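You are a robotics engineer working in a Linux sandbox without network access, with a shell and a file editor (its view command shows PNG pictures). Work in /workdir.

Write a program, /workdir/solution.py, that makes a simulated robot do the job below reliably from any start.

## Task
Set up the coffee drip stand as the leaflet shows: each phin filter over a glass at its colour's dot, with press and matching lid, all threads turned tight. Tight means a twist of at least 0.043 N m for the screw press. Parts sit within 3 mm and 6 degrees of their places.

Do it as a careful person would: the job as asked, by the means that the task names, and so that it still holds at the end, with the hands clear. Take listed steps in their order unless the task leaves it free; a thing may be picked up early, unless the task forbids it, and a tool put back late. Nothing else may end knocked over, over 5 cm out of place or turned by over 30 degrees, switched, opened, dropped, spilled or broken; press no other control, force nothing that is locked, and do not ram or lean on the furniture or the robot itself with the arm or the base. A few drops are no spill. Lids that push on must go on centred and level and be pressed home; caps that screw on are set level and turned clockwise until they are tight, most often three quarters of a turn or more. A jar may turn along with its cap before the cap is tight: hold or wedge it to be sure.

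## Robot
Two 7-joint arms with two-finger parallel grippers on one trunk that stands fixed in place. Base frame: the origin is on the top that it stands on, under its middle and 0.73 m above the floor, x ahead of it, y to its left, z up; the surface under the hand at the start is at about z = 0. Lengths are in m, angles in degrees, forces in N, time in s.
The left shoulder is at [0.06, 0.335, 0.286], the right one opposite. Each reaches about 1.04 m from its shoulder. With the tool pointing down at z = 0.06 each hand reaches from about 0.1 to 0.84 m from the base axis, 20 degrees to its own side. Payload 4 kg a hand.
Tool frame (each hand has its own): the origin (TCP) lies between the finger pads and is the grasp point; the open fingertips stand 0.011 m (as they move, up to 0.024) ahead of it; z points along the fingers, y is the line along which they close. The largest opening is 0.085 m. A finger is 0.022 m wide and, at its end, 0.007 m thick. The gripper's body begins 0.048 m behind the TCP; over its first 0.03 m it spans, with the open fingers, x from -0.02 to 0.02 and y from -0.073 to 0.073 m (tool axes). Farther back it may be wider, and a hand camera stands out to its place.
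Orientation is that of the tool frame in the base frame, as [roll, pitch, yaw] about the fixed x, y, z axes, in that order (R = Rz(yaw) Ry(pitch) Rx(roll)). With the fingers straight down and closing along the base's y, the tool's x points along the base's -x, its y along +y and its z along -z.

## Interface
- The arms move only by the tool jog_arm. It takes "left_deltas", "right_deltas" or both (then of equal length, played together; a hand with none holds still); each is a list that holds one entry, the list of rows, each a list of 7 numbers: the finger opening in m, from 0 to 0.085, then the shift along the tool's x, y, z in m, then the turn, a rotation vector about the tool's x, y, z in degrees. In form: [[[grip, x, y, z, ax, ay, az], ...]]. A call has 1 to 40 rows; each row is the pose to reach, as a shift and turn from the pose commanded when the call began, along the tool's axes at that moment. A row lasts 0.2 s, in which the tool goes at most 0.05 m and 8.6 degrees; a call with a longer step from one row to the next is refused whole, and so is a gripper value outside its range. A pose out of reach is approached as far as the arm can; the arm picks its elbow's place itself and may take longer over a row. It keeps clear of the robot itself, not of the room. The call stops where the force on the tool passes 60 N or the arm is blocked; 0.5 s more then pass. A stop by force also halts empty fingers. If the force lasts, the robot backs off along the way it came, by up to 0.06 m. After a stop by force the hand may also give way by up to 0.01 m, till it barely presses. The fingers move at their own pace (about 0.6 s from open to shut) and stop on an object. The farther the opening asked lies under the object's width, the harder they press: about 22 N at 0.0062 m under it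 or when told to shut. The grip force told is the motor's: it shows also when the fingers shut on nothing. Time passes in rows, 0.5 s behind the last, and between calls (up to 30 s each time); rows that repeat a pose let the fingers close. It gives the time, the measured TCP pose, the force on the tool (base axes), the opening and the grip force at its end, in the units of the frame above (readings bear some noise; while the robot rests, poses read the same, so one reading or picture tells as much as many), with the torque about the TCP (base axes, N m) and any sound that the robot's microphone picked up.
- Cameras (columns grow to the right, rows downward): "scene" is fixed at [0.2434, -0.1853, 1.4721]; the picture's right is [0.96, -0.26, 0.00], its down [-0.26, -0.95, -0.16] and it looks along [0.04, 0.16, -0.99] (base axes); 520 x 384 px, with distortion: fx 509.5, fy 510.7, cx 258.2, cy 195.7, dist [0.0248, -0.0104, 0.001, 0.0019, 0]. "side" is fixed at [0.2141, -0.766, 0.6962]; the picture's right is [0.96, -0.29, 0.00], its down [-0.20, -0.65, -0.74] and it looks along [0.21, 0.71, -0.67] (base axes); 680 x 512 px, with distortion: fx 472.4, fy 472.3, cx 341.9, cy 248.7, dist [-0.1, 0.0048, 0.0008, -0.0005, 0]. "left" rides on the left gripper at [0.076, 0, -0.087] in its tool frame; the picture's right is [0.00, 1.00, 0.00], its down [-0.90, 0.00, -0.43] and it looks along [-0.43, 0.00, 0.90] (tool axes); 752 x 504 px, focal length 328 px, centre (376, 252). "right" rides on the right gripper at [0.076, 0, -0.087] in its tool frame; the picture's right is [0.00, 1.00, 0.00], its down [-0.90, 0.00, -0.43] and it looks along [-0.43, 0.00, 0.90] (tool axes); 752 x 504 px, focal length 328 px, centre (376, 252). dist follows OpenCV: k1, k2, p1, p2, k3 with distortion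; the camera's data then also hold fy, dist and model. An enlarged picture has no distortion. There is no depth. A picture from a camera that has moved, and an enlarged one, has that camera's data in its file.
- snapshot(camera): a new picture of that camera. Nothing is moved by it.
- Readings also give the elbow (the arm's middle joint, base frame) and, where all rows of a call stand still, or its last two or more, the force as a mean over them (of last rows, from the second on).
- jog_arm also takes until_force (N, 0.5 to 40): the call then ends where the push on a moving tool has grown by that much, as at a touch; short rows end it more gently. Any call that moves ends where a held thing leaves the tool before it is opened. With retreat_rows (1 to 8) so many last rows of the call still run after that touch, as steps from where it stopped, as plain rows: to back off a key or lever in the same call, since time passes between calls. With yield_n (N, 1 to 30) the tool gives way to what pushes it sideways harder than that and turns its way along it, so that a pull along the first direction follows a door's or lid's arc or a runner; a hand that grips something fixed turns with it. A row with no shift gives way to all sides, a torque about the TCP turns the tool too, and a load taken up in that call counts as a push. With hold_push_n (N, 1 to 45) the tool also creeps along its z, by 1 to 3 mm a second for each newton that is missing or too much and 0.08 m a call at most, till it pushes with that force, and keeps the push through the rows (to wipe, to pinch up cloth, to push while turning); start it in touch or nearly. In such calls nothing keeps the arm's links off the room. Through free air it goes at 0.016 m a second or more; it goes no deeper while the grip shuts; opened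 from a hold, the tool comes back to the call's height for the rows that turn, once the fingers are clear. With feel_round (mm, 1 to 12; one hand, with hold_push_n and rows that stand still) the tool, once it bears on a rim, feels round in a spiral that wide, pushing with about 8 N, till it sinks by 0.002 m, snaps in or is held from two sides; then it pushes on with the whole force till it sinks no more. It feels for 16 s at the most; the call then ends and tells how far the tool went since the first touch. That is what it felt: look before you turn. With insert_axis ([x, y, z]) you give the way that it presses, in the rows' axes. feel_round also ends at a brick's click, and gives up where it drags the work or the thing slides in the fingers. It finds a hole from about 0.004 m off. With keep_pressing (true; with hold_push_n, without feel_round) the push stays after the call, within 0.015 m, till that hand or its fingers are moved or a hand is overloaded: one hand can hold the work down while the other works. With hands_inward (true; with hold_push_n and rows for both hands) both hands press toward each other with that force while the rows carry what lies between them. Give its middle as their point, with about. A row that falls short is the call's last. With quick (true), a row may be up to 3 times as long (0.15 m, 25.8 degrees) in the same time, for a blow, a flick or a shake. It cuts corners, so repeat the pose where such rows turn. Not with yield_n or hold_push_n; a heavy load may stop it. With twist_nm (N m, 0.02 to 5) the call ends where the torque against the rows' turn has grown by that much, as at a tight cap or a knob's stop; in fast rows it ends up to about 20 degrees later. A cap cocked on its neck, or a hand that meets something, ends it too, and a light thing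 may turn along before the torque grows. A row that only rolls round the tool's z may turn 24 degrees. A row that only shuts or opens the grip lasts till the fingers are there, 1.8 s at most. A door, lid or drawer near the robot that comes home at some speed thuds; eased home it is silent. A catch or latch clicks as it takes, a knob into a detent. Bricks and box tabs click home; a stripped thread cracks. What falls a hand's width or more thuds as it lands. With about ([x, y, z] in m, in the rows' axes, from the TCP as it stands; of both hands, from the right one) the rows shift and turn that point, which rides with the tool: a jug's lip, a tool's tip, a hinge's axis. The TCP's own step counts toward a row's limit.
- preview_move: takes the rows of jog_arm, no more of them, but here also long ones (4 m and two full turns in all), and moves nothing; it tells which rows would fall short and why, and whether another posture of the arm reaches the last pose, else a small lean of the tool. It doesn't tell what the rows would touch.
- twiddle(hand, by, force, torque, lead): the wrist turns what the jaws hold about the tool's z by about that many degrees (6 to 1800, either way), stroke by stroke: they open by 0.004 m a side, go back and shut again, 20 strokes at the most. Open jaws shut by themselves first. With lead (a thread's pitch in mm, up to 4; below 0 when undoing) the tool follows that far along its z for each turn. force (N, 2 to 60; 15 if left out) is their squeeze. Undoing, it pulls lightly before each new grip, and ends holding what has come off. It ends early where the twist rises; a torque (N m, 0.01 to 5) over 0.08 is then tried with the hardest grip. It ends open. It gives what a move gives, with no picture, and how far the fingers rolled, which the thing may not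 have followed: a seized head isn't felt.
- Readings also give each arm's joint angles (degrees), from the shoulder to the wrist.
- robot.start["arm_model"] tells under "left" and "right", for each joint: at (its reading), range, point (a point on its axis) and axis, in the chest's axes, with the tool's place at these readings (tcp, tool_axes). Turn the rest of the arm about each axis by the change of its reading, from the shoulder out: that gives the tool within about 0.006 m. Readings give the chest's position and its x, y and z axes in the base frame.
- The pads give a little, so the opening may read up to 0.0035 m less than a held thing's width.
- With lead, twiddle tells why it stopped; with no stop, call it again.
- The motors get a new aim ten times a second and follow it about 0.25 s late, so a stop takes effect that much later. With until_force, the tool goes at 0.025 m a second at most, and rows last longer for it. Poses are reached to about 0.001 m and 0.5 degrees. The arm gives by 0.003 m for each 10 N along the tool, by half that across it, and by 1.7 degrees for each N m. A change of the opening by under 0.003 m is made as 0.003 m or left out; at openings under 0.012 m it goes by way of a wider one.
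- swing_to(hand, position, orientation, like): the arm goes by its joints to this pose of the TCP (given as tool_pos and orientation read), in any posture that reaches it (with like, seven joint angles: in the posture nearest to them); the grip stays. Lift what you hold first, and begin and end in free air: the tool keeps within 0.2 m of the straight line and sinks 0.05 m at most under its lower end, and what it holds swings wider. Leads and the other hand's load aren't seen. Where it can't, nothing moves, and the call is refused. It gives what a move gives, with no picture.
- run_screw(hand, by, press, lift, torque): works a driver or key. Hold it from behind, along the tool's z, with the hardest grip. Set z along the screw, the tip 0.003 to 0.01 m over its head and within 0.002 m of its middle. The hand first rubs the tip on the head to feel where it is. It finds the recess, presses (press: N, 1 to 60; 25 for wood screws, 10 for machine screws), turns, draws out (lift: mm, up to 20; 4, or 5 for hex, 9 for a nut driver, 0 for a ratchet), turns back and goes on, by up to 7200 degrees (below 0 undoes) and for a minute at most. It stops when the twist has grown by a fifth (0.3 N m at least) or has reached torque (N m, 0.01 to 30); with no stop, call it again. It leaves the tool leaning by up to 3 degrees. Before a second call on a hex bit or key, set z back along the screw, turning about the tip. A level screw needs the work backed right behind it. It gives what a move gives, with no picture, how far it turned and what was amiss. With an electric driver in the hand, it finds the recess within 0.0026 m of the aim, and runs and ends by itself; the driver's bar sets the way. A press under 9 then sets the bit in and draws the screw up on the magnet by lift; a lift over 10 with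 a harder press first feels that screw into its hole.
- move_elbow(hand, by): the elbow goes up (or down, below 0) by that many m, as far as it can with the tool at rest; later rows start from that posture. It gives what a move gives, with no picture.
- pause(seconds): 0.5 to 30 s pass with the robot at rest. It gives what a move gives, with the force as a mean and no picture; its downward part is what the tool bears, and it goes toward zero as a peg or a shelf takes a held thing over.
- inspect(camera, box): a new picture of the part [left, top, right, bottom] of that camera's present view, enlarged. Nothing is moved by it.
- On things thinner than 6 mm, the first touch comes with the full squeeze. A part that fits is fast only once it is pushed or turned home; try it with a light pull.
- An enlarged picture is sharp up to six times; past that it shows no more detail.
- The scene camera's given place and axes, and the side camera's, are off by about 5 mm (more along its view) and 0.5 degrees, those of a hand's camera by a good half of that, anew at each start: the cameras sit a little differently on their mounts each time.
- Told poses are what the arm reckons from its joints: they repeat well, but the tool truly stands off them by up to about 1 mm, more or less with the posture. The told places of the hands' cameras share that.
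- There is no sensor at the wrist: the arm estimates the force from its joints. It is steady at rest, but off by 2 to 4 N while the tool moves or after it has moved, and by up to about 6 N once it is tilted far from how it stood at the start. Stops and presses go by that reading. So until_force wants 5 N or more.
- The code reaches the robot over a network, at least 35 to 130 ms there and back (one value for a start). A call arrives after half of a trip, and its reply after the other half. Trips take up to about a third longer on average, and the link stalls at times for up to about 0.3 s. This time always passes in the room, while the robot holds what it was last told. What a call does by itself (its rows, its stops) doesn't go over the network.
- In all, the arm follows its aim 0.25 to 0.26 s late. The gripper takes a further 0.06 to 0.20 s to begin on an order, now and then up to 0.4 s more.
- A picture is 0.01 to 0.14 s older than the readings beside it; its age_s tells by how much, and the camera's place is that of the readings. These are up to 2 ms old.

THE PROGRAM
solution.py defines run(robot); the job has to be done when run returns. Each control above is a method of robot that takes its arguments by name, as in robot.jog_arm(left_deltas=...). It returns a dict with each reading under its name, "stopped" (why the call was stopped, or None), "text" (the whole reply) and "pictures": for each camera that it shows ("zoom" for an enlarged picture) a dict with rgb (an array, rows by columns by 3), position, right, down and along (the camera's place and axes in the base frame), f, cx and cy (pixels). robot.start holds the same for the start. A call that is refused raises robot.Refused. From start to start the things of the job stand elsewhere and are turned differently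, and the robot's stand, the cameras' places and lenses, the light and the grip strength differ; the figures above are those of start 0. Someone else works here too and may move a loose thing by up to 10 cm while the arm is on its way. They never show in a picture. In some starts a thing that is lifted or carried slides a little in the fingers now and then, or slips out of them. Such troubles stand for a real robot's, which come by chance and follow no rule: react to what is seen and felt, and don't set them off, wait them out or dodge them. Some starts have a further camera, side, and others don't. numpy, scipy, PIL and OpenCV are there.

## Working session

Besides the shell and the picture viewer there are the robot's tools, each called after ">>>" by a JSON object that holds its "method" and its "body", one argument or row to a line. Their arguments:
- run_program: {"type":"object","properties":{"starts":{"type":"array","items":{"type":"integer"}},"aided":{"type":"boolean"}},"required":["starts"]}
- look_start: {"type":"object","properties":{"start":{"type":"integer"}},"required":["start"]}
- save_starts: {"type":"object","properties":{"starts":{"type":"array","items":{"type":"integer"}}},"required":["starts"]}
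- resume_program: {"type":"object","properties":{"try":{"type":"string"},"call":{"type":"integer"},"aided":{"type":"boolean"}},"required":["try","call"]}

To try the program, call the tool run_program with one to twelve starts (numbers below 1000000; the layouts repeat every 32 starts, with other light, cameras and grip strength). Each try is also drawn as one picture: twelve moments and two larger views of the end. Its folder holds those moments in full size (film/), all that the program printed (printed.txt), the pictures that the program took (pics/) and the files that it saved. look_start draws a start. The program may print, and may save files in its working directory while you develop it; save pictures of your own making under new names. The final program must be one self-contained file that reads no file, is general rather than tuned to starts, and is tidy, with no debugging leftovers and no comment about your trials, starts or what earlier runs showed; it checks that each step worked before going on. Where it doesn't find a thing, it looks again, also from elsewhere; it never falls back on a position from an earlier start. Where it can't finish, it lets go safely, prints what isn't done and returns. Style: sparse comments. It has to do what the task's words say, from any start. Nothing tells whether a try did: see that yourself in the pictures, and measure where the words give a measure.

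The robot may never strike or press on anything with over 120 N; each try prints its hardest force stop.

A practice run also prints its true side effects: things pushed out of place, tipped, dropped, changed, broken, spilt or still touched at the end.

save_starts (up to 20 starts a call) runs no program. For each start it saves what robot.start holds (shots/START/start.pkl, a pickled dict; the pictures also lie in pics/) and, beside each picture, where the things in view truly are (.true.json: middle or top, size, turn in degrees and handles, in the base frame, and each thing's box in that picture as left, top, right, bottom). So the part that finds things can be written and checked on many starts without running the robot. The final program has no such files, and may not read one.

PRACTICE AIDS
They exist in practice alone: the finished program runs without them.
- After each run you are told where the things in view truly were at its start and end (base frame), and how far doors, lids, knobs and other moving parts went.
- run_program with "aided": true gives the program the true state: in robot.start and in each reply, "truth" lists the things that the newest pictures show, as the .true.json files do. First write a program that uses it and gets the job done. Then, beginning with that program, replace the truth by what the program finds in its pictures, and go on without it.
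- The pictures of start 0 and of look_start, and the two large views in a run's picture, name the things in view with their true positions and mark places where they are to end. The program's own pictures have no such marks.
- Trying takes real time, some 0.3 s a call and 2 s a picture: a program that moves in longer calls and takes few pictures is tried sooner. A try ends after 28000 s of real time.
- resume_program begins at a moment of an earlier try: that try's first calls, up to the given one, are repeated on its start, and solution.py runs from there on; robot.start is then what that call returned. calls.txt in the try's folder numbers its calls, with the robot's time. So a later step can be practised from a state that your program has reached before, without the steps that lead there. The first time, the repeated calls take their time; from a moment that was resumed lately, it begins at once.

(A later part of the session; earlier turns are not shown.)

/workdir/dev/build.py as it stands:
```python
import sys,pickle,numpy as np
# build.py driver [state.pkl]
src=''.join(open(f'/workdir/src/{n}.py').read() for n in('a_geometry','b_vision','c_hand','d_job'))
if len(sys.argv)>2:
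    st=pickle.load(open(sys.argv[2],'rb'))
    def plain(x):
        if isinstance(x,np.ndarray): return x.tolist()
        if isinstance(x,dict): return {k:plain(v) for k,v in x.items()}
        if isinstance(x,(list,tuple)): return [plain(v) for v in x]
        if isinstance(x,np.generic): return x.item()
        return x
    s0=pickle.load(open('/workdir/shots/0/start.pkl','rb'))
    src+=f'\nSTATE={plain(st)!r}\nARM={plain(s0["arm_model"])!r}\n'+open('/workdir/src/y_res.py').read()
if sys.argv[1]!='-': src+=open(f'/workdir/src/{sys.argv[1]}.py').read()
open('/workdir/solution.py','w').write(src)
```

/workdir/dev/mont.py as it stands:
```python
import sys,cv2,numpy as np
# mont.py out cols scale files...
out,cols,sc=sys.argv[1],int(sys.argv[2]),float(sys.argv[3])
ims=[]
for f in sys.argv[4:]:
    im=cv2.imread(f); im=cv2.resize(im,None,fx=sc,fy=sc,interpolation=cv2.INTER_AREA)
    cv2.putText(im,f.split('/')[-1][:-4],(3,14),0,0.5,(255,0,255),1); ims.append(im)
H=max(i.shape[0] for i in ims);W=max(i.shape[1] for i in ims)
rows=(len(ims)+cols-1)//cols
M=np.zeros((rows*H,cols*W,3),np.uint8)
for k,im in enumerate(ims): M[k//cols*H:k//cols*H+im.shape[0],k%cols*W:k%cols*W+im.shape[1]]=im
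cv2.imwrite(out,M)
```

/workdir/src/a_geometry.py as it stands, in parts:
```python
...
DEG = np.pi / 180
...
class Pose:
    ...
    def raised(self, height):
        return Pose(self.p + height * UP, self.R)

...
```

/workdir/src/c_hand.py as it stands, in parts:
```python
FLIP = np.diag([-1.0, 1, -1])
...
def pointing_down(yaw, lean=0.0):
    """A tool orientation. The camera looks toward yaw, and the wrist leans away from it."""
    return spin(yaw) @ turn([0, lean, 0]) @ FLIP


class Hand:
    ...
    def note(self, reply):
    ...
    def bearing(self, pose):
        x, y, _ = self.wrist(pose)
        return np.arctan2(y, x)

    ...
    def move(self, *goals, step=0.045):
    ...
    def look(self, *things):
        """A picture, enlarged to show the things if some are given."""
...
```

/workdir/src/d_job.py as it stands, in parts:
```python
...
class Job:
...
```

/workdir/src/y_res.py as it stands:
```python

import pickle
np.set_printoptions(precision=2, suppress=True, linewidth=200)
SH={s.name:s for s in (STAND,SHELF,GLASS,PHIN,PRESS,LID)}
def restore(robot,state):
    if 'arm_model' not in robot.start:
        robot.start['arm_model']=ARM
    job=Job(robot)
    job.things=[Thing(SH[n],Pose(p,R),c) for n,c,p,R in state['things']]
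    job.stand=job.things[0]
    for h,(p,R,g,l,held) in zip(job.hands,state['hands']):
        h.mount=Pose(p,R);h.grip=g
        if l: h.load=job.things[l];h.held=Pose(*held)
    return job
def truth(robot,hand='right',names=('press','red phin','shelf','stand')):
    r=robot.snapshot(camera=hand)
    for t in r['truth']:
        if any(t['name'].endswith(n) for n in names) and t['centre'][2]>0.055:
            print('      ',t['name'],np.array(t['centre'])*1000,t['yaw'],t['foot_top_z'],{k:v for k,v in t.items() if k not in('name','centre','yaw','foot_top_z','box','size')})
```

>>> {"method": "resume_program", "body": {
  "try": "012_start0",
  "call": 210,
  "aided": true
}}

```text
start 0: the program crashed; ended at 352 s after 17 calls; force stops 0; side effects: none; picture: runs/014_start0/film.png
truly, at the start (base frame, m): drip stand middle [0.318, 0.079, 0.059], turned -152.0 degrees; filter shelf middle [0.294, -0.381, 0.021], turned -4.0 degrees; drip glass middle [0.208, -0.196, 0.042], turned -94.0 degrees; gold phin middle [0.355, 0.304, 0.037], turned -90.0 degrees; gold phin lid middle [0.462, 0.434, 0.025], turned -90.0 degrees; drip glass middle [0.308, -0.204, 0.042], turned -94.0 degrees; red phin middle [0.462, 0.304, 0.037], turned -90.0 degrees; red phin lid middle [0.248, 0.434, 0.025], turned -90.0 degrees; drip glass middle [0.407, -0.212, 0.042], turned -94.0 degrees; blue phin middle [0.248, 0.304, 0.037], turned -90.0 degrees; blue phin lid middle [0.355, 0.434, 0.025], turned -90.0 degrees; screw press middle [0.201, -0.283, 0.032], turned -94.0 degrees; screw press middle [0.301, -0.29, 0.032], turned -94.0 degrees; screw press middle [0.401, -0.298, 0.032], turned -94.0 degrees; table chilli sauce bottle flip cap middle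 [0.43, 0.699, 0.177], turned to -0.0 degrees (shut 0.0, open 150.0); table chilli sauce bottle middle [0.43, 0.7, 0.091], turned 20.0 degrees
truly, at the end (base frame, m): drip stand middle [0.318, 0.079, 0.059], turned -152.0 degrees; filter shelf middle [0.318, 0.08, 0.104], turned 28.0 degrees; drip glass middle [0.388, 0.117, 0.049], turned -108.0 degrees; gold phin middle [0.389, 0.119, 0.131], turned -122.0 degrees; gold phin lid middle [0.462, 0.434, 0.025], turned -90.0 degrees; drip glass middle [0.318, 0.079, 0.049], turned -63.0 degrees; red phin middle [0.318, 0.08, 0.131], turned -145.0 degrees; red phin lid middle [0.248, 0.434, 0.025], turned -90.0 degrees; drip glass middle [0.247, 0.041, 0.049], turned -63.0 degrees; blue phin middle [0.247, 0.044, 0.131], turned 178.0 degrees; blue phin lid middle [0.355, 0.434, 0.025], turned -90.0 degrees; screw press middle [0.201, -0.283, 0.032], turned -94.0 degrees; screw press middle [0.318, 0.08, 0.15], turned -62.0 degrees; screw press middle [0.401, -0.298, 0.032], turned -94.0 degrees; phin tray middle [0.355, 0.389, 0.007], turned -90.0 degrees; tea cup middle [0.23, 0.758, 0.041], turned 176.0 degrees
truly, parts that move: table chilli sauce bottle flip cap turns from 0 (shut) to 150 (open) degrees: -0 at the start, -0 to -0 on the way, -0 at the end
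     phin [0.319, 0.081, 0.131] -115.0 0 press [0.319, 0.081, 0.15] -2.0 [0.124, 0.176] REL 113.0
push 4.0 15 0.06 22
328.6 [ 1.51 -1.01 24.51] [ 0.7 -4.1  5.9] [0.24 0.18 0.13] 0.0179 21.7 75 []
333.8 [ 0.47 -0.52 24.71] [ 1.1 -1.8 -0.2] [0.32 0.1  0.  ] 0.0277 0.1 65 ['fingers rolled: 15.0', 'strokes: 1']
     phin [0.319, 0.08, 0.131] -117.0 0 press [0.319, 0.08, 0.15] -17.0 [0.124, 0.176] REL 100.0
337.1 [ 1.56 -1.21 24.41] [ 1.1 -3.6 -1. ] [0.45 0.39 0.08] 0.0172 21.5 77 []
push 4.0 15 0.06 22
338.3 [ 1.58 -1.31 24.31] [ 1.  -4.4  4.5] [0.38 0.43 0.07] 0.0172 21.6 77 []
343.2 [ 1.43 -0.79 24.31] [ 0.1 -2.4 -0.2] [0.39 0.09 0.06] 0.0265 0.1 66 ['fingers rolled: 15.0', 'strokes: 1']
     phin [0.319, 0.081, 0.131] -120.0 0 press [0.319, 0.081, 0.15] -32.0 [0.124, 0.176] REL 88.0
346.0 [ 1.54 -1.75 25.3 ] [ 1.8 -0.9 -0.9] [0.17 0.44 0.14] 0.0179 22.4 76 []
push 4.0 30 0.06 22
347.2 [ 1.53 -1.75 25.21] [ 1.2 -3.4  7.2] [0.21 0.34 0.15] 0.0179 21.4 76 []
352.1 [ 1.39 -0.65 25.21] [-0.7 -1.7 -1. ] [ 0.06 -0.18  0.02] 0.0277 0.0 53 ['fingers rolled: 30.0', 'strokes: 1']
     phin [0.318, 0.08, 0.131] -145.0 0 press [0.318, 0.08, 0.15] -62.0 [0.124, 0.176] REL 83.0
Traceback (most recent call last):
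  File "solution.py", line 742, in run
    h.jog([base.raised(0.001)]); h.jog([base])
    ~~~~~^^^^^^^^^^^^^^^^^^^^^^
  File "solution.py", line 489, in jog
    stopped = self.note(self.robot.jog_arm(**self.rows(poses[i:i + 40]), **options))['stopped']
                        ~~~~~~~~~~~~~~~~~~^^^^^^^^^^^^^^^^^^^^^^^^^^^^^^^^^^^^^^^^^
Refused: row 1 steps farther than a row can; nothing moved
```

```bash
cd /workdir; cat runs/014_start0/printed.txt
```

```text
     phin [0.319, 0.081, 0.131] -115.0 0 press [0.319, 0.081, 0.15] -2.0 [0.124, 0.176] REL 113.0
push 4.0 15 0.06 22
328.6 [ 1.51 -1.01 24.51] [ 0.7 -4.1  5.9] [0.24 0.18 0.13] 0.0179 21.7 75 []
333.8 [ 0.47 -0.52 24.71] [ 1.1 -1.8 -0.2] [0.32 0.1  0.  ] 0.0277 0.1 65 ['fingers rolled: 15.0', 'strokes: 1']
     phin [0.319, 0.08, 0.131] -117.0 0 press [0.319, 0.08, 0.15] -17.0 [0.124, 0.176] REL 100.0
337.1 [ 1.56 -1.21 24.41] [ 1.1 -3.6 -1. ] [0.45 0.39 0.08] 0.0172 21.5 77 []
push 4.0 15 0.06 22
338.3 [ 1.58 -1.31 24.31] [ 1.  -4.4  4.5] [0.38 0.43 0.07] 0.0172 21.6 77 []
343.2 [ 1.43 -0.79 24.31] [ 0.1 -2.4 -0.2] [0.39 0.09 0.06] 0.0265 0.1 66 ['fingers rolled: 15.0', 'strokes: 1']
     phin [0.319, 0.081, 0.131] -120.0 0 press [0.319, 0.081, 0.15] -32.0 [0.124, 0.176] REL 88.0
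346.0 [ 1.54 -1.75 25.3 ] [ 1.8 -0.9 -0.9] [0.17 0.44 0.14] 0.0179 22.4 76 []
push 4.0 30 0.06 22
347.2 [ 1.53 -1.75 25.21] [ 1.2 -3.4  7.2] [0.21 0.34 0.15] 0.0179 21.4 76 []
352.1 [ 1.39 -0.65 25.21] [-0.7 -1.7 -1. ] [ 0.06 -0.18  0.02] 0.0277 0.0 53 ['fingers rolled: 30.0', 'strokes: 1']
     phin [0.318, 0.08, 0.131] -145.0 0 press [0.318, 0.08, 0.15] -62.0 [0.124, 0.176] REL 83.0
Traceback (most recent call last):
  File "solution.py", line 742, in run
    h.jog([base.raised(0.001)]); h.jog([base])
    ~~~~~^^^^^^^^^^^^^^^^^^^^^^
  File "solution.py", line 489, in jog
    stopped = self.note(self.robot.jog_arm(**self.rows(poses[i:i + 40]), **options))['stopped']
                        ~~~~~~~~~~~~~~~~~~^^^^^^^^^^^^^^^^^^^^^^^^^^^^^^^^^^^^^^^^^
Refused: row 1 steps farther than a row can; nothing moved
```

```bash
cd /workdir; P=runs/008_start0/pics; python3 dev/mont.py v/a.png 2 1.0 $P/017_left.png $P/032_right.png $P/035_zoom.png $P/045_zoom.png $P/100_right.png $P/110_right.png
```

```text
(no output)
```

View /workdir/v/a.png

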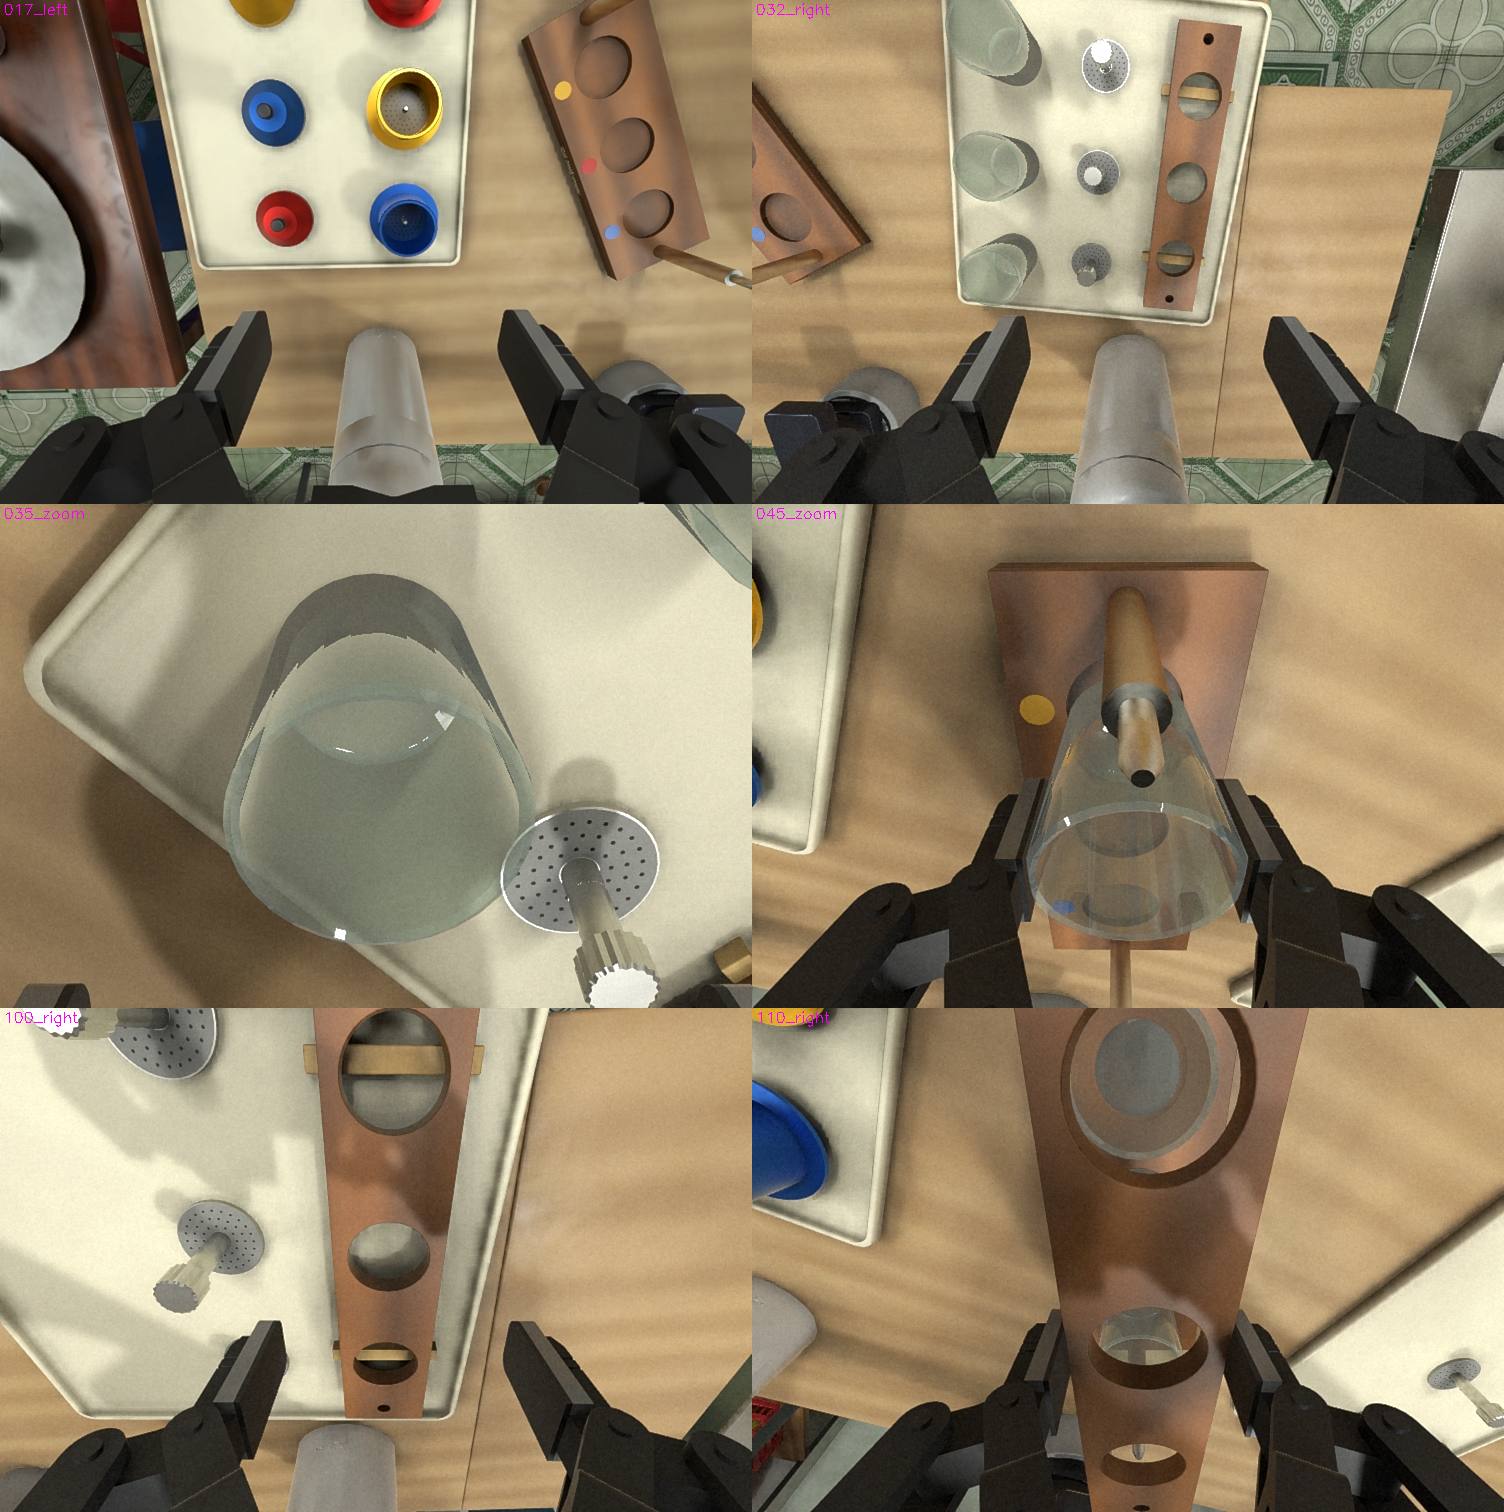

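```bash
cd /workdir; cat > src/z_exp4.py <<'EOF'

np.set_printoptions(precision=2, suppress=True, linewidth=200)
def park(job,h):
    if h.pose.p[2]<0.31: h.move(h.pose.raised(0.32-h.pose.p[2]))
    place=Pose((0.3,h.side*0.5,0.32),FLIP); b=h.bearing(place)/DEG
    r=h.note(h.robot.swing_to(hand=h.name,position=place.p.tolist(),orientation=[180,0,b],like=[-h.side*b,0,0,110,0,70,0]))
    print(h.name,r['t'],r['stopped'],h.joints/DEG,h.pose.p)
def shot(h,x,y,z,yaw):
    h.move(Pose((x,y,z),pointing_down(yaw*DEG))); h.look(); print(h.name,x,y,z,yaw,h.joints/DEG)
def run(robot):
    job=Job(robot); R,L=job.hands
    print(R.joints/DEG,R.pose.p,L.joints/DEG,L.pose.p)
    park(job,L); park(job,R)
    shot(R,0.38,-0.38,0.31,180)
    shot(R,0.38,-0.22,0.31,180)
    shot(R,0.33,-0.26,0.31,270)
    shot(R,0.33,0.02,0.31,180)
    shot(R,0.3,0.12,0.31,270)
    park(job,R)
    shot(L,0.4,0.44,0.31,180)
    shot(L,0.4,0.3,0.31,180)
    shot(L,0.35,0.33,0.31,90)
EOF
python3 dev/build.py z_exp4
```

```text
(no output)
```

>>> {"method": "run_program", "body": {
  "starts": [1,2,3,4,5,6,7,8,9,10,11,12]
}}

```text
start 1: the program ran to its end; ended at 40 s after 20 calls; force stops 0; side effects: none; picture: runs/015_start1/film.png
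truly, at the start (base frame, m): drip stand middle [0.271, 0.1, 0.059], turned -114.0 degrees; filter shelf middle [0.309, -0.345, 0.021], turned 1.0 degrees; drip glass middle [0.205, -0.17, 0.042], turned -89.0 degrees; gold phin middle [0.305, 0.354, 0.037], turned -90.0 degrees; gold phin lid middle [0.412, 0.484, 0.025], turned -90.0 degrees; drip glass middle [0.305, -0.167, 0.042], turned -89.0 degrees; red phin middle [0.412, 0.332, 0.037], turned -144.0 degrees; red phin lid middle [0.198, 0.484, 0.025], turned -90.0 degrees; drip glass middle [0.405, -0.165, 0.042], turned -89.0 degrees; blue phin middle [0.198, 0.354, 0.037], turned -90.0 degrees; blue phin lid middle [0.305, 0.484, 0.025], turned -90.0 degrees; screw press middle [0.207, -0.257, 0.032], turned -89.0 degrees; screw press middle [0.307, -0.254, 0.032], turned -89.0 degrees; screw press middle [0.407, -0.252, 0.032], turned -89.0 degrees; table chilli sauce bottle flip cap middle [0.38, 0.749, 0.177], turned to -0.0 degrees (shut 0.0, open 150.0); phin tray middle [0.305, 0.439, 0.007], turned -90.0 degrees
truly, at the end (base frame, m): drip stand middle [0.271, 0.1, 0.059], turned -114.0 degrees; filter shelf middle [0.309, -0.345, 0.021], turned 1.0 degrees; drip glass middle [0.205, -0.17, 0.042], turned -89.0 degrees; gold phin middle [0.305, 0.354, 0.037], turned -90.0 degrees; gold phin lid middle [0.412, 0.484, 0.025], turned -90.0 degrees; drip glass middle [0.305, -0.167, 0.042], turned -89.0 degrees; red phin middle [0.412, 0.332, 0.037], turned -144.0 degrees; red phin lid middle [0.198, 0.484, 0.025], turned -90.0 degrees; drip glass middle [0.405, -0.165, 0.042], turned -89.0 degrees; blue phin middle [0.198, 0.354, 0.037], turned -90.0 degrees; blue phin lid middle [0.305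, 0.484, 0.025], turned -90.0 degrees; screw press middle [0.207, -0.257, 0.032], turned -89.0 degrees; screw press middle [0.307, -0.254, 0.032], turned -89.0 degrees; screw press middle [0.407, -0.252, 0.032], turned -89.0 degrees; phin tray middle [0.305, 0.439, 0.007], turned -90.0 degrees; yellow t-shirt middle [0.614, 0.251, 0.034], its own corners (two of the hem, then the upper outer ends) [[0.683, 0.251, 0.002], [0.626, 0.252, 0.001], [0.586, 0.345, 0.001], [0.673, 0.17, 0.005]], the middle of its top edge [0.522, 0.257, 0.002], 21% lying open
truly, parts that move: table chilli sauce bottle flip cap turns from 0 (shut) to 150 (open) degrees: -0 at the start, -0 to -0 on the way, -0 at the end
[ 49.5  25.    0.3  78.   -0.1  77.  130.7] [0.37 0.04 0.29] [  23.    12.3   57.2   89.2  -10.4   84.2 -145.3] [0.41 0.47 0.35]
left 8.1 None [-29.7  -1.7   5.6 105.9   0.2  75.7   0.3] [0.3  0.5  0.32]
right 16.1 None [-20.5  -1.9  14.7 106.1   0.5  75.8   0. ] [ 0.3  -0.5   0.32]
right 0.38 -0.38 0.31 180 [ -7.2   2.8   1.8 103.1   0.   74.    8.9]
right 0.38 -0.22 0.31 180 [  8.7   5.3 -10.9 100.7   0.9  74.1 -19.6]
right 0.33 -0.26 0.31 270 [  4.   -3.   -9.5 108.8  -0.7  74.3  76.5]
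right 0.33 0.02 0.31 180 [ 50.4  19.   -2.6  83.    1.   78.4 -52.9]
right 0.3 0.12 0.31 270 [ 49.   29.6 -22.4  68.5  10.8  83.5  20.2]
right 32.6 None [-27.5  -1.6   8.  105.8   0.1  75.9   0.2] [ 0.3  -0.5   0.32]
left 0.4 0.44 0.31 180 [-20.6   7.6  -2.8  97.8   0.4  74.8  17.8]
left 0.4 0.3 0.31 180 [ -6.    5.5 -11.9 100.4   1.2  73.9  -6. ]
left 0.35 0.33 0.31 90 [-11.5  -1.2 -11.  107.2  -0.3  74.   90.5]

start 2: the program ran to its end; ended at 43 s after 20 calls; force stops 0; side effects: none; picture: runs/015_start2/film.png
truly, at the start (base frame, m): drip stand middle [0.272, 0.073, 0.059], turned -166.0 degrees; filter shelf middle [0.284, -0.368, 0.021], turned -169.0 degrees; drip glass middle [0.204, -0.161, 0.042], turned -90.0 degrees; gold phin middle [0.3, 0.344, 0.037], turned -90.0 degrees; gold phin lid middle [0.407, 0.474, 0.025], turned -90.0 degrees; drip glass middle [0.304, -0.161, 0.042], turned -90.0 degrees; red phin middle [0.428, 0.367, 0.037], turned 42.0 degrees; red phin lid middle [0.193, 0.474, 0.025], turned -90.0 degrees; drip glass middle [0.404, -0.161, 0.042], turned -90.0 degrees; blue phin middle [0.193, 0.344, 0.037], turned -90.0 degrees; blue phin lid middle [0.3, 0.474, 0.025], turned -90.0 degrees; screw press middle [0.204, -0.248, 0.032], turned -90.0 degrees; screw press middle [0.304, -0.248, 0.032], turned -90.0 degrees; screw press middle [0.404, -0.248, 0.032], turned -90.0 degrees; table chilli sauce bottle flip cap middle [0.38, 0.749, 0.177], turned to -0.0 degrees (shut 0.0, open 150.0); table chilli sauce bottle middle [0.38, 0.75, 0.091], turned 20.0 degrees
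truly, at the end (base frame, m): drip stand middle [0.272, 0.073, 0.059], turned -166.0 degrees; filter shelf middle [0.284, -0.368, 0.021], turned -169.0 degrees; drip glass middle [0.204, -0.161, 0.042], turned -90.0 degrees; gold phin middle [0.3, 0.344, 0.037], turned -90.0 degrees; gold phin lid middle [0.407, 0.474, 0.025], turned -90.0 degrees; drip glass middle [0.304, -0.161, 0.042], turned -90.0 degrees; red phin middle [0.428, 0.367, 0.037], turned 42.0 degrees; red phin lid middle [0.193, 0.474, 0.025], turned -90.0 degrees; drip glass middle [0.404, -0.161, 0.042], turned -90.0 degrees; blue phin middle [0.193, 0.344, 0.037], turned -90.0 degrees; blue phin lid middle [0.3, 0.474, 0.025], turned -90.0 degrees; screw press middle [0.204, -0.248, 0.032], turned -90.0 degrees; screw press middle [0.304, -0.248, 0.032], turned -90.0 degrees; screw press middle [0.404, -0.248, 0.032], turned -90.0 degrees; phin tray middle [0.3, 0.429, 0.007], turned -90.0 degrees; yellow t-shirt middle [0.614, 0.251, 0.034], its own corners (two of the hem, then the upper outer ends) [[0.683, 0.251, 0.002], [0.626, 0.252, 0.001], [0.586, 0.345, 0.001], [0.673, 0.17, 0.005]], the middle of its top edge [0.522, 0.257, 0.002], 21% lying open
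truly, parts that move: table chilli sauce bottle flip cap turns from 0 (shut) to 150 (open) degrees: -0 at the start, -0 to -0 on the way, -0 at the end
[ 50.1  21.9   4.1  76.7  -1.7  81.4 133.9] [0.38 0.02 0.32] [  -3.8   24.4   37.1   80.4  -14.7   80.1 -139. ] [0.47 0.55 0.3 ]
left 8.7 None [-22.1  -1.8  13.2 105.9   0.3  75.9   0.7] [0.3  0.5  0.32]
right 16.2 None [-20.9  -1.9  14.4 106.    0.2  75.9  -0.1] [ 0.3  -0.5   0.32]
right 0.38 -0.38 0.31 180 [ -7.4   3.1   1.2 103.    0.5  74.1   8.7]
right 0.38 -0.22 0.31 180 [  8.3   5.1 -11.2 100.7   1.   74.2 -19.8]
right 0.33 -0.26 0.31 270 [  3.8  -3.1  -9.7 109.   -0.9  73.8  76.6]
right 0.33 0.02 0.31 180 [ 51.6  18.8  -1.   83.4   0.2  78.1 -52.3]
right 0.3 0.12 0.31 270 [ 50.4  29.7 -20.7  68.3  10.5  83.9  20.3]
right 35.0 None [-25.9  -1.7   9.4 105.9   0.2  75.9  -0.1] [ 0.3  -0.5   0.32]
left 0.4 0.44 0.31 180 [-13.8   7.2   4.9  98.4  -0.4  74.3  18.9]
left 0.4 0.3 0.31 180 [  0.6   5.6  -4.8 100.    0.4  74.7  -5.4]
left 0.35 0.33 0.31 90 [ -4.7  -1.7  -4.3 107.8  -0.2  73.6  90.3]

start 3: the program ran to its end; ended at 42 s after 21 calls; force stops 0; side effects: none; picture: runs/015_start3/film.png
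truly, at the start (base frame, m): drip stand middle [0.237, 0.096, 0.059], turned -169.0 degrees; filter shelf middle [0.335, -0.42, 0.021], turned 7.0 degrees; drip glass middle [0.237, -0.205, 0.042], turned -89.0 degrees; gold phin middle [0.378, 0.291, 0.037], turned -94.0 degrees; gold phin lid middle [0.493, 0.414, 0.025], turned -94.0 degrees; drip glass middle [0.337, -0.203, 0.042], turned -89.0 degrees; red phin middle [0.484, 0.284, 0.037], turned -94.0 degrees; red phin lid middle [0.279, 0.428, 0.025], turned -94.0 degrees; drip glass middle [0.437, -0.202, 0.042], turned -89.0 degrees; blue phin middle [0.271, 0.298, 0.037], turned -94.0 degrees; blue phin lid middle [0.386, 0.421, 0.025], turned -94.0 degrees; screw press middle [0.238, -0.292, 0.032], turned -89.0 degrees; screw press middle [0.338, -0.29, 0.032], turned -89.0 degrees; screw press middle [0.438, -0.289, 0.032], turned -89.0 degrees; phin tray middle [0.383, 0.376, 0.007], turned -94.0 degrees; drip stand leaflet middle [0.66, -0.192, 0.133], turned -82.0 degrees
truly, at the end (base frame, m): drip stand middle [0.237, 0.096, 0.059], turned -169.0 degrees; filter shelf middle [0.335, -0.42, 0.021], turned 7.0 degrees; drip glass middle [0.237, -0.205, 0.042], turned -89.0 degrees; gold phin middle [0.378, 0.291, 0.037], turned -94.0 degrees; gold phin lid middle [0.493, 0.414, 0.025], turned -94.0 degrees; drip glass middle [0.337, -0.203, 0.042], turned -89.0 degrees; red phin middle [0.484, 0.284, 0.037], turned -94.0 degrees; red phin lid middle [0.279, 0.428, 0.025], turned -94.0 degrees; drip glass middle [0.437, -0.202, 0.042], turned -89.0 degrees; blue phin middle [0.271, 0.298, 0.037], turned -94.0 degrees; blue phin lid middle [0.386, 0.421, 0.025], turned -94.0 degrees; screw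 press middle [0.238, -0.292, 0.032], turned -89.0 degrees; screw press middle [0.338, -0.29, 0.032], turned -89.0 degrees; screw press middle [0.438, -0.289, 0.032], turned -89.0 degrees; phin tray middle [0.383, 0.376, 0.007], turned -94.0 degrees; drip glass tray middle [0.338, -0.288, 0.008], turned -89.0 degrees
truly, parts that move: table chilli sauce bottle flip cap turns from 0 (shut) to 150 (open) degrees: -0 at the start, -0 to -0 on the way, -0 at the end
[ 48.7  23.2   1.1  79.5  -0.5  77.3 132.4] [0.38 0.02 0.29] [111.4 -33.3  80.7  98.6  32.9  87.9 146.1] [0.41 0.36 0.32]
left 8.1 None [-26.7  -1.8   8.4 105.9   0.5  75.8  -1.4] [0.3  0.5  0.32]
right 16.4 None [-22.2  -1.9  13.  106.1   0.4  75.7   0.1] [ 0.3  -0.5   0.32]
right 0.38 -0.38 0.31 180 [ -9.    3.1   0.2 102.7   0.1  74.4   8.9]
right 0.38 -0.22 0.31 180 [  7.5   5.4 -12.5 100.5   1.1  74.3 -20.1]
right 0.33 -0.26 0.31 270 [  3.   -3.1 -10.5 109.   -0.7  73.7  76.5]
right 0.33 0.02 0.31 180 [ 50.9  18.7  -1.9  83.3   0.6  78.  -53.1]
right 0.3 0.12 0.31 270 [ 49.8  30.1 -21.7  67.8  10.8  84.4  20.3]
right 35.5 None [-28.1  -1.6   7.6 105.7   0.   76.    0.7] [ 0.3  -0.5   0.32]
left 0.4 0.44 0.31 180 [-18.2   7.3   0.2  98.2  -0.2  74.4  18.5]
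left 0.4 0.3 0.31 180 [-3.3  5.9 -9.3 99.8  1.3 74.6 -6.4]
left 0.35 0.33 0.31 90 [ -9.1  -1.6  -8.3 107.7  -0.4  73.7  91. ]

start 4: the program ran to its end; ended at 43 s after 21 calls; force stops 0; side effects: none; picture: runs/015_start4/film.png
truly, at the start (base frame, m): drip stand middle [0.286, 0.088, 0.059], turned 38.0 degrees; filter shelf middle [0.296, -0.339, 0.021], turned 3.0 degrees; drip glass middle [0.187, -0.166, 0.042], turned -87.0 degrees; gold phin middle [0.322, 0.335, 0.037], turned -89.0 degrees; gold phin lid middle [0.426, 0.468, 0.025], turned -89.0 degrees; drip glass middle [0.287, -0.161, 0.042], turned -87.0 degrees; red phin middle [0.428, 0.338, 0.037], turned -89.0 degrees; red phin lid middle [0.212, 0.463, 0.025], turned -89.0 degrees; drip glass middle [0.387, -0.156, 0.042], turned -87.0 degrees; blue phin middle [0.215, 0.333, 0.037], turned -89.0 degrees; blue phin lid middle [0.319, 0.465, 0.025], turned -89.0 degrees; screw press middle [0.192, -0.253, 0.032], turned -87.0 degrees; screw press middle [0.292, -0.248, 0.032], turned -87.0 degrees; screw press middle [0.391, -0.243, 0.032], turned -87.0 degrees; table chilli sauce bottle flip cap middle [0.38, 0.749, 0.177], turned to -0.0 degrees (shut 0.0, open 150.0); table chilli sauce bottle middle [0.38, 0.75, 0.091], turned 20.0 degrees
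truly, at the end (base frame, m): drip stand middle [0.286, 0.088, 0.059], turned 38.0 degrees; filter shelf middle [0.296, -0.339, 0.021], turned 3.0 degrees; drip glass middle [0.187, -0.166, 0.042], turned -87.0 degrees; gold phin middle [0.322, 0.335, 0.037], turned -89.0 degrees; gold phin lid middle [0.426, 0.468, 0.025], turned -89.0 degrees; drip glass middle [0.287, -0.161, 0.042], turned -87.0 degrees; red phin middle [0.428, 0.338, 0.037], turned -89.0 degrees; red phin lid middle [0.212, 0.463, 0.025], turned -89.0 degrees; drip glass middle [0.387, -0.156, 0.042], turned -87.0 degrees; blue phin middle [0.215, 0.333, 0.037], turned -89.0 degrees; blue phin lid middle [0.319, 0.465, 0.025], turned -89.0 degrees; screw press middle [0.192, -0.253, 0.032], turned -87.0 degrees; screw press middle [0.292, -0.248, 0.032], turned -87.0 degrees; screw press middle [0.391, -0.243, 0.032], turned -87.0 degrees; phin tray middle [0.32, 0.42, 0.007], turned -89.0 degrees; yellow t-shirt middle [0.614, 0.251, 0.034], its own corners (two of the hem, then the upper outer ends) [[0.683, 0.251, 0.002], [0.626, 0.252, 0.001], [0.586, 0.345, 0.001], [0.673, 0.17, 0.005]], the middle of its top edge [0.522, 0.257, 0.002], 21% lying open
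truly, parts that move: table chilli sauce bottle flip cap turns from 0 (shut) to 150 (open) degrees: -0 at the start, -0 to -0 on the way, -0 at the end
[ 49.7  27.5  -0.9  81.3   0.4  71.3 129.3] [0.37 0.05 0.25] [   2.    27.8   44.9   77.4  -19.3   82.5 -138. ] [0.5  0.53 0.3 ]
left 8.6 None [-20.4  -1.7  14.9 105.9   0.3  76.    0.5] [0.3  0.5  0.32]
right 17.0 None [-22.4  -1.7  12.7 105.8   0.5  76.1   0.1] [ 0.3  -0.5   0.32]
right 0.38 -0.38 0.31 180 [ -9.    3.1  -0.1 103.    0.3  74.    8.7]
right 0.38 -0.22 0.31 180 [  7.1   5.3 -12.6 100.4   1.3  74.3 -20.3]
right 0.33 -0.26 0.31 270 [  2.6  -3.1 -10.9 109.1  -0.9  73.8  77.1]
right 0.33 0.02 0.31 180 [ 50.6  19.   -2.5  82.8   1.1  78.5 -53.2]
right 0.3 0.12 0.31 270 [ 49.3  29.8 -22.3  68.1  10.9  84.   20. ]
right 35.8 None [-22.5  -2.   12.8 106.1   0.4  75.7  -0.2] [ 0.3  -0.5   0.32]
left 0.4 0.44 0.31 180 [-12.    7.3   6.5  98.1  -0.6  74.8  18.8]
left 0.4 0.3 0.31 180 [  2.    5.1  -3.1 100.8   0.3  73.9  -5.2]
left 0.35 0.33 0.31 90 [ -3.1  -1.5  -2.5 107.5  -0.2  74.1  90.8]

start 5: the program ran to its end; ended at 41 s after 20 calls; force stops 0; side effects: none; picture: runs/015_start5/film.png
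truly, at the start (base frame, m): drip stand middle [0.288, 0.077, 0.059], turned -25.0 degrees; filter shelf middle [0.308, -0.393, 0.019], turned 11.0 degrees; drip glass middle [0.205, -0.155, 0.042], turned -90.0 degrees; gold phin middle [0.335, 0.322, 0.037], turned -81.0 degrees; gold phin lid middle [0.419, 0.467, 0.025], turned -81.0 degrees; drip glass middle [0.305, -0.155, 0.042], turned -90.0 degrees; red phin middle [0.453, 0.31, 0.037], turned -161.0 degrees; red phin lid middle [0.208, 0.433, 0.025], turned -81.0 degrees; drip glass middle [0.405, -0.155, 0.042], turned -90.0 degrees; blue phin middle [0.229, 0.305, 0.037], turned -81.0 degrees; blue phin lid middle [0.314, 0.45, 0.025], turned -81.0 degrees; screw press middle [0.205, -0.242, 0.032], turned -90.0 degrees; screw press middle [0.305, -0.242, 0.032], turned -90.0 degrees; screw press middle [0.405, -0.242, 0.032], turned -90.0 degrees; table chilli sauce bottle flip cap middle [0.38, 0.749, 0.177], turned to -0.0 degrees (shut 0.0, open 150.0); table chilli sauce bottle middle [0.38, 0.75, 0.091], turned 20.0 degrees
truly, at the end (base frame, m): drip stand middle [0.288, 0.077, 0.059], turned -25.0 degrees; filter shelf middle [0.308, -0.393, 0.019], turned 11.0 degrees; drip glass middle [0.205, -0.155, 0.042], turned -90.0 degrees; gold phin middle [0.335, 0.322, 0.037], turned -81.0 degrees; gold phin lid middle [0.419, 0.467, 0.025], turned -81.0 degrees; drip glass middle [0.305, -0.155, 0.042], turned -90.0 degrees; red phin middle [0.453, 0.31, 0.037], turned -161.0 degrees; red phin lid middle [0.208, 0.433, 0.025], turned -81.0 degrees; drip glass middle [0.405, -0.155, 0.042], turned -90.0 degrees; blue phin middle [0.229, 0.305, 0.037], turned -81.0 degrees; blue phin lid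 middle [0.314, 0.45, 0.025], turned -81.0 degrees; screw press middle [0.205, -0.242, 0.032], turned -90.0 degrees; screw press middle [0.305, -0.242, 0.032], turned -90.0 degrees; screw press middle [0.405, -0.242, 0.032], turned -90.0 degrees; phin tray middle [0.321, 0.406, 0.007], turned -81.0 degrees; yellow t-shirt middle [0.614, 0.251, 0.034], its own corners (two of the hem, then the upper outer ends) [[0.683, 0.251, 0.002], [0.626, 0.252, 0.001], [0.586, 0.345, 0.001], [0.673, 0.17, 0.005]], the middle of its top edge [0.522, 0.257, 0.002], 21% lying open
truly, parts that move: table chilli sauce bottle flip cap turns from 0 (shut) to 150 (open) degrees: -0 at the start, -0 to -0 on the way, -0 at the end
[ 47.9  22.9   0.   78.1   0.   78.9 132. ] [0.38 0.02 0.3 ] [   8.    23.1   46.5   80.2  -16.6   83.7 -142. ] [0.48 0.5  0.33]
left 7.9 None [-18.   -2.   17.1 106.1   0.5  75.8   0.3] [0.3  0.5  0.32]
right 16.1 None [-20.1  -2.   15.1 106.2   0.3  75.7   0.2] [ 0.3  -0.5   0.32]
right 0.38 -0.38 0.31 180 [ -6.8   3.3   2.2 102.7   0.1  74.4   8.7]
right 0.38 -0.22 0.31 180 [  9.1   5.  -10.3 100.8   1.   74.1 -19.8]
right 0.33 -0.26 0.31 270 [  4.6  -2.9  -9.  108.8  -0.7  74.1  76.5]
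right 0.33 0.02 0.31 180 [ 50.9  18.8  -1.9  83.2   0.7  78.1 -53.2]
right 0.3 0.12 0.31 270 [ 49.8  29.7 -21.8  68.2  10.8  84.   20.2]
right 33.8 None [-24.   -1.8  11.2 106.    0.3  75.7  -0.3] [ 0.3  -0.5   0.32]
left 0.4 0.44 0.31 180 [-10.3   7.1   9.1  98.4  -1.1  74.4  19.6]
left 0.4 0.3 0.31 180 [  4.3   5.2  -1.  100.5   0.4  74.1  -5.3]
left 0.35 0.33 0.31 90 [ -1.3  -1.5  -0.8 107.6  -0.2  74.1  90.3]

start 6: the program ran to its end; ended at 41 s after 20 calls; force stops 0; side effects: none; picture: runs/015_start6/film.png
truly, at the start (base frame, m): drip stand middle [0.325, 0.145, 0.059], turned -167.0 degrees; filter shelf middle [0.318, -0.435, 0.02], turned -159.0 degrees; drip glass middle [0.254, -0.201, 0.042], turned -91.0 degrees; gold phin middle [0.355, 0.304, 0.037], turned -90.0 degrees; gold phin lid middle [0.462, 0.434, 0.025], turned -90.0 degrees; drip glass middle [0.354, -0.202, 0.042], turned -91.0 degrees; red phin middle [0.494, 0.296, 0.037], turned 25.0 degrees; red phin lid middle [0.248, 0.434, 0.025], turned -90.0 degrees; drip glass middle [0.454, -0.204, 0.042], turned -91.0 degrees; blue phin middle [0.248, 0.304, 0.037], turned -90.0 degrees; blue phin lid middle [0.355, 0.434, 0.025], turned -90.0 degrees; screw press middle [0.253, -0.288, 0.032], turned -91.0 degrees; screw press middle [0.353, -0.289, 0.032], turned -91.0 degrees; screw press middle [0.453, -0.291, 0.032], turned -91.0 degrees; phin tray middle [0.355, 0.389, 0.007], turned -90.0 degrees; table chilli sauce bottle middle [0.43, 0.7, 0.091], turned 20.0 degrees
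truly, at the end (base frame, m): drip stand middle [0.325, 0.145, 0.059], turned -167.0 degrees; filter shelf middle [0.318, -0.435, 0.02], turned -159.0 degrees; drip glass middle [0.254, -0.201, 0.042], turned -91.0 degrees; gold phin middle [0.355, 0.304, 0.037], turned -90.0 degrees; gold phin lid middle [0.462, 0.434, 0.025], turned -90.0 degrees; drip glass middle [0.354, -0.202, 0.042], turned -91.0 degrees; red phin middle [0.494, 0.296, 0.037], turned 25.0 degrees; red phin lid middle [0.248, 0.434, 0.025], turned -90.0 degrees; drip glass middle [0.454, -0.204, 0.042], turned -91.0 degrees; blue phin middle [0.248, 0.304, 0.037], turned -90.0 degrees; blue phin lid middle [0.355, 0.434, 0.025], turned -90.0 degrees; screw press middle [0.253, -0.288, 0.032], turned -91.0 degrees; screw press middle [0.353, -0.289, 0.032], turned -91.0 degrees; screw press middle [0.453, -0.291, 0.032], turned -91.0 degrees; phin tray middle [0.355, 0.389, 0.007], turned -90.0 degrees; drip glass tray middle [0.353, -0.287, 0.008], turned -91.0 degrees
truly, parts that move: table chilli sauce bottle flip cap turns from 0 (shut) to 150 (open) degrees: -0 at the start, -0 to -0 on the way, -0 at the end
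[ 46.2  20.5  -0.3  76.1   0.1  83.3 133.5] [0.38 0.   0.33] [  32.3   18.1   56.9  100.1  -16.    70.5 -151.2] [0.44 0.4  0.27]
left 9.6 None [-33.2  -1.6   2.4 105.8  -0.1  75.6   0.7] [0.3  0.5  0.32]
right 17.0 None [-18.7  -2.   16.3 106.1   0.6  75.8  -0.4] [ 0.3  -0.5   0.32]
right 0.38 -0.38 0.31 180 [ -5.8   2.8   3.7 103.1  -0.2  74.    9.6]
right 0.38 -0.22 0.31 180 [ 10.5   5.3  -9.4 100.6   1.1  74.3 -20.2]
right 0.33 -0.26 0.31 270 [  5.5  -2.9  -7.9 108.8  -0.8  74.1  76.9]
right 0.33 0.02 0.31 180 [ 50.7  19.1  -2.1  82.8   0.7  78.4 -52.9]
right 0.3 0.12 0.31 270 [ 49.6  29.7 -22.   68.5  11.   83.8  20.3]
right 35.0 None [-26.4  -1.7   9.1 105.8   0.1  75.9   0.4] [ 0.3  -0.5   0.32]
left 0.4 0.44 0.31 180 [-23.5   7.9  -6.3  97.5   0.8  75.   17.2]
left 0.4 0.3 0.31 180 [ -8.6   5.9 -15.2 100.1   2.   74.3  -7.1]
left 0.35 0.33 0.31 90 [-14.7  -1.3 -13.7 107.4  -0.6  73.9  91.3]

start 7: the program ran to its end; ended at 39 s after 20 calls; force stops 0; side effects: none; picture: runs/015_start7/film.png
truly, at the start (base frame, m): drip stand middle [0.267, 0.065, 0.059], turned 122.0 degrees; filter shelf middle [0.371, -0.374, 0.021], turned 172.0 degrees; drip glass middle [0.255, -0.205, 0.042], turned -90.0 degrees; gold phin middle [0.355, 0.304, 0.037], turned -90.0 degrees; gold phin lid middle [0.462, 0.434, 0.025], turned -90.0 degrees; drip glass middle [0.355, -0.205, 0.042], turned -90.0 degrees; red phin middle [0.494, 0.268, 0.037], turned 17.0 degrees; red phin lid middle [0.248, 0.434, 0.025], turned -90.0 degrees; drip glass middle [0.455, -0.205, 0.042], turned -90.0 degrees; blue phin middle [0.248, 0.304, 0.037], turned -90.0 degrees; blue phin lid middle [0.355, 0.434, 0.025], turned -90.0 degrees; screw press middle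 [0.255, -0.292, 0.032], turned -90.0 degrees; screw press middle [0.355, -0.292, 0.032], turned -90.0 degrees; screw press middle [0.455, -0.292, 0.032], turned -90.0 degrees; table chilli sauce bottle flip cap middle [0.43, 0.699, 0.177], turned to -0.0 degrees (shut 0.0, open 150.0); table chilli sauce bottle middle [0.43, 0.7, 0.091], turned 20.0 degrees
truly, at the end (base frame, m): drip stand middle [0.267, 0.065, 0.059], turned 122.0 degrees; filter shelf middle [0.371, -0.374, 0.021], turned 172.0 degrees; drip glass middle [0.255, -0.205, 0.042], turned -90.0 degrees; gold phin middle [0.355, 0.304, 0.037], turned -90.0 degrees; gold phin lid middle [0.462, 0.434, 0.025], turned -90.0 degrees; drip glass middle [0.355, -0.205, 0.042], turned -90.0 degrees; red phin middle [0.494, 0.268, 0.037], turned 17.0 degrees; red phin lid middle [0.248, 0.434, 0.025], turned -90.0 degrees; drip glass middle [0.455, -0.205, 0.042], turned -90.0 degrees; blue phin middle [0.248, 0.304, 0.037], turned -90.0 degrees; blue phin lid middle [0.355, 0.434, 0.025], turned -90.0 degrees; screw press middle [0.255, -0.292, 0.032], turned -90.0 degrees; screw press middle [0.355, -0.292, 0.032], turned -90.0 degrees; screw press middle [0.455, -0.292, 0.032], turned -90.0 degrees; phin tray middle [0.355, 0.389, 0.007], turned -90.0 degrees; drip glass tray middle [0.355, -0.29, 0.008], turned -90.0 degrees
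truly, parts that move: table chilli sauce bottle flip cap turns from 0 (shut) to 150 (open) degrees: -0 at the start, -0 to -0 on the way, -0 at the end
[ 40.3  17.6  -4.1  84.    1.3  78.5 135.4] [ 0.38 -0.03  0.31] [   0.2   26.7   38.5   82.   -16.7   77.  -141. ] [0.49 0.52 0.28]
left 9.2 None [-25.5  -1.8   9.8 105.9   0.3  75.8   0.7] [0.3  0.5  0.32]
right 16.7 None [-18.8  -1.8  16.4 105.8   0.4  76.2   0.3] [ 0.3  -0.5   0.32]
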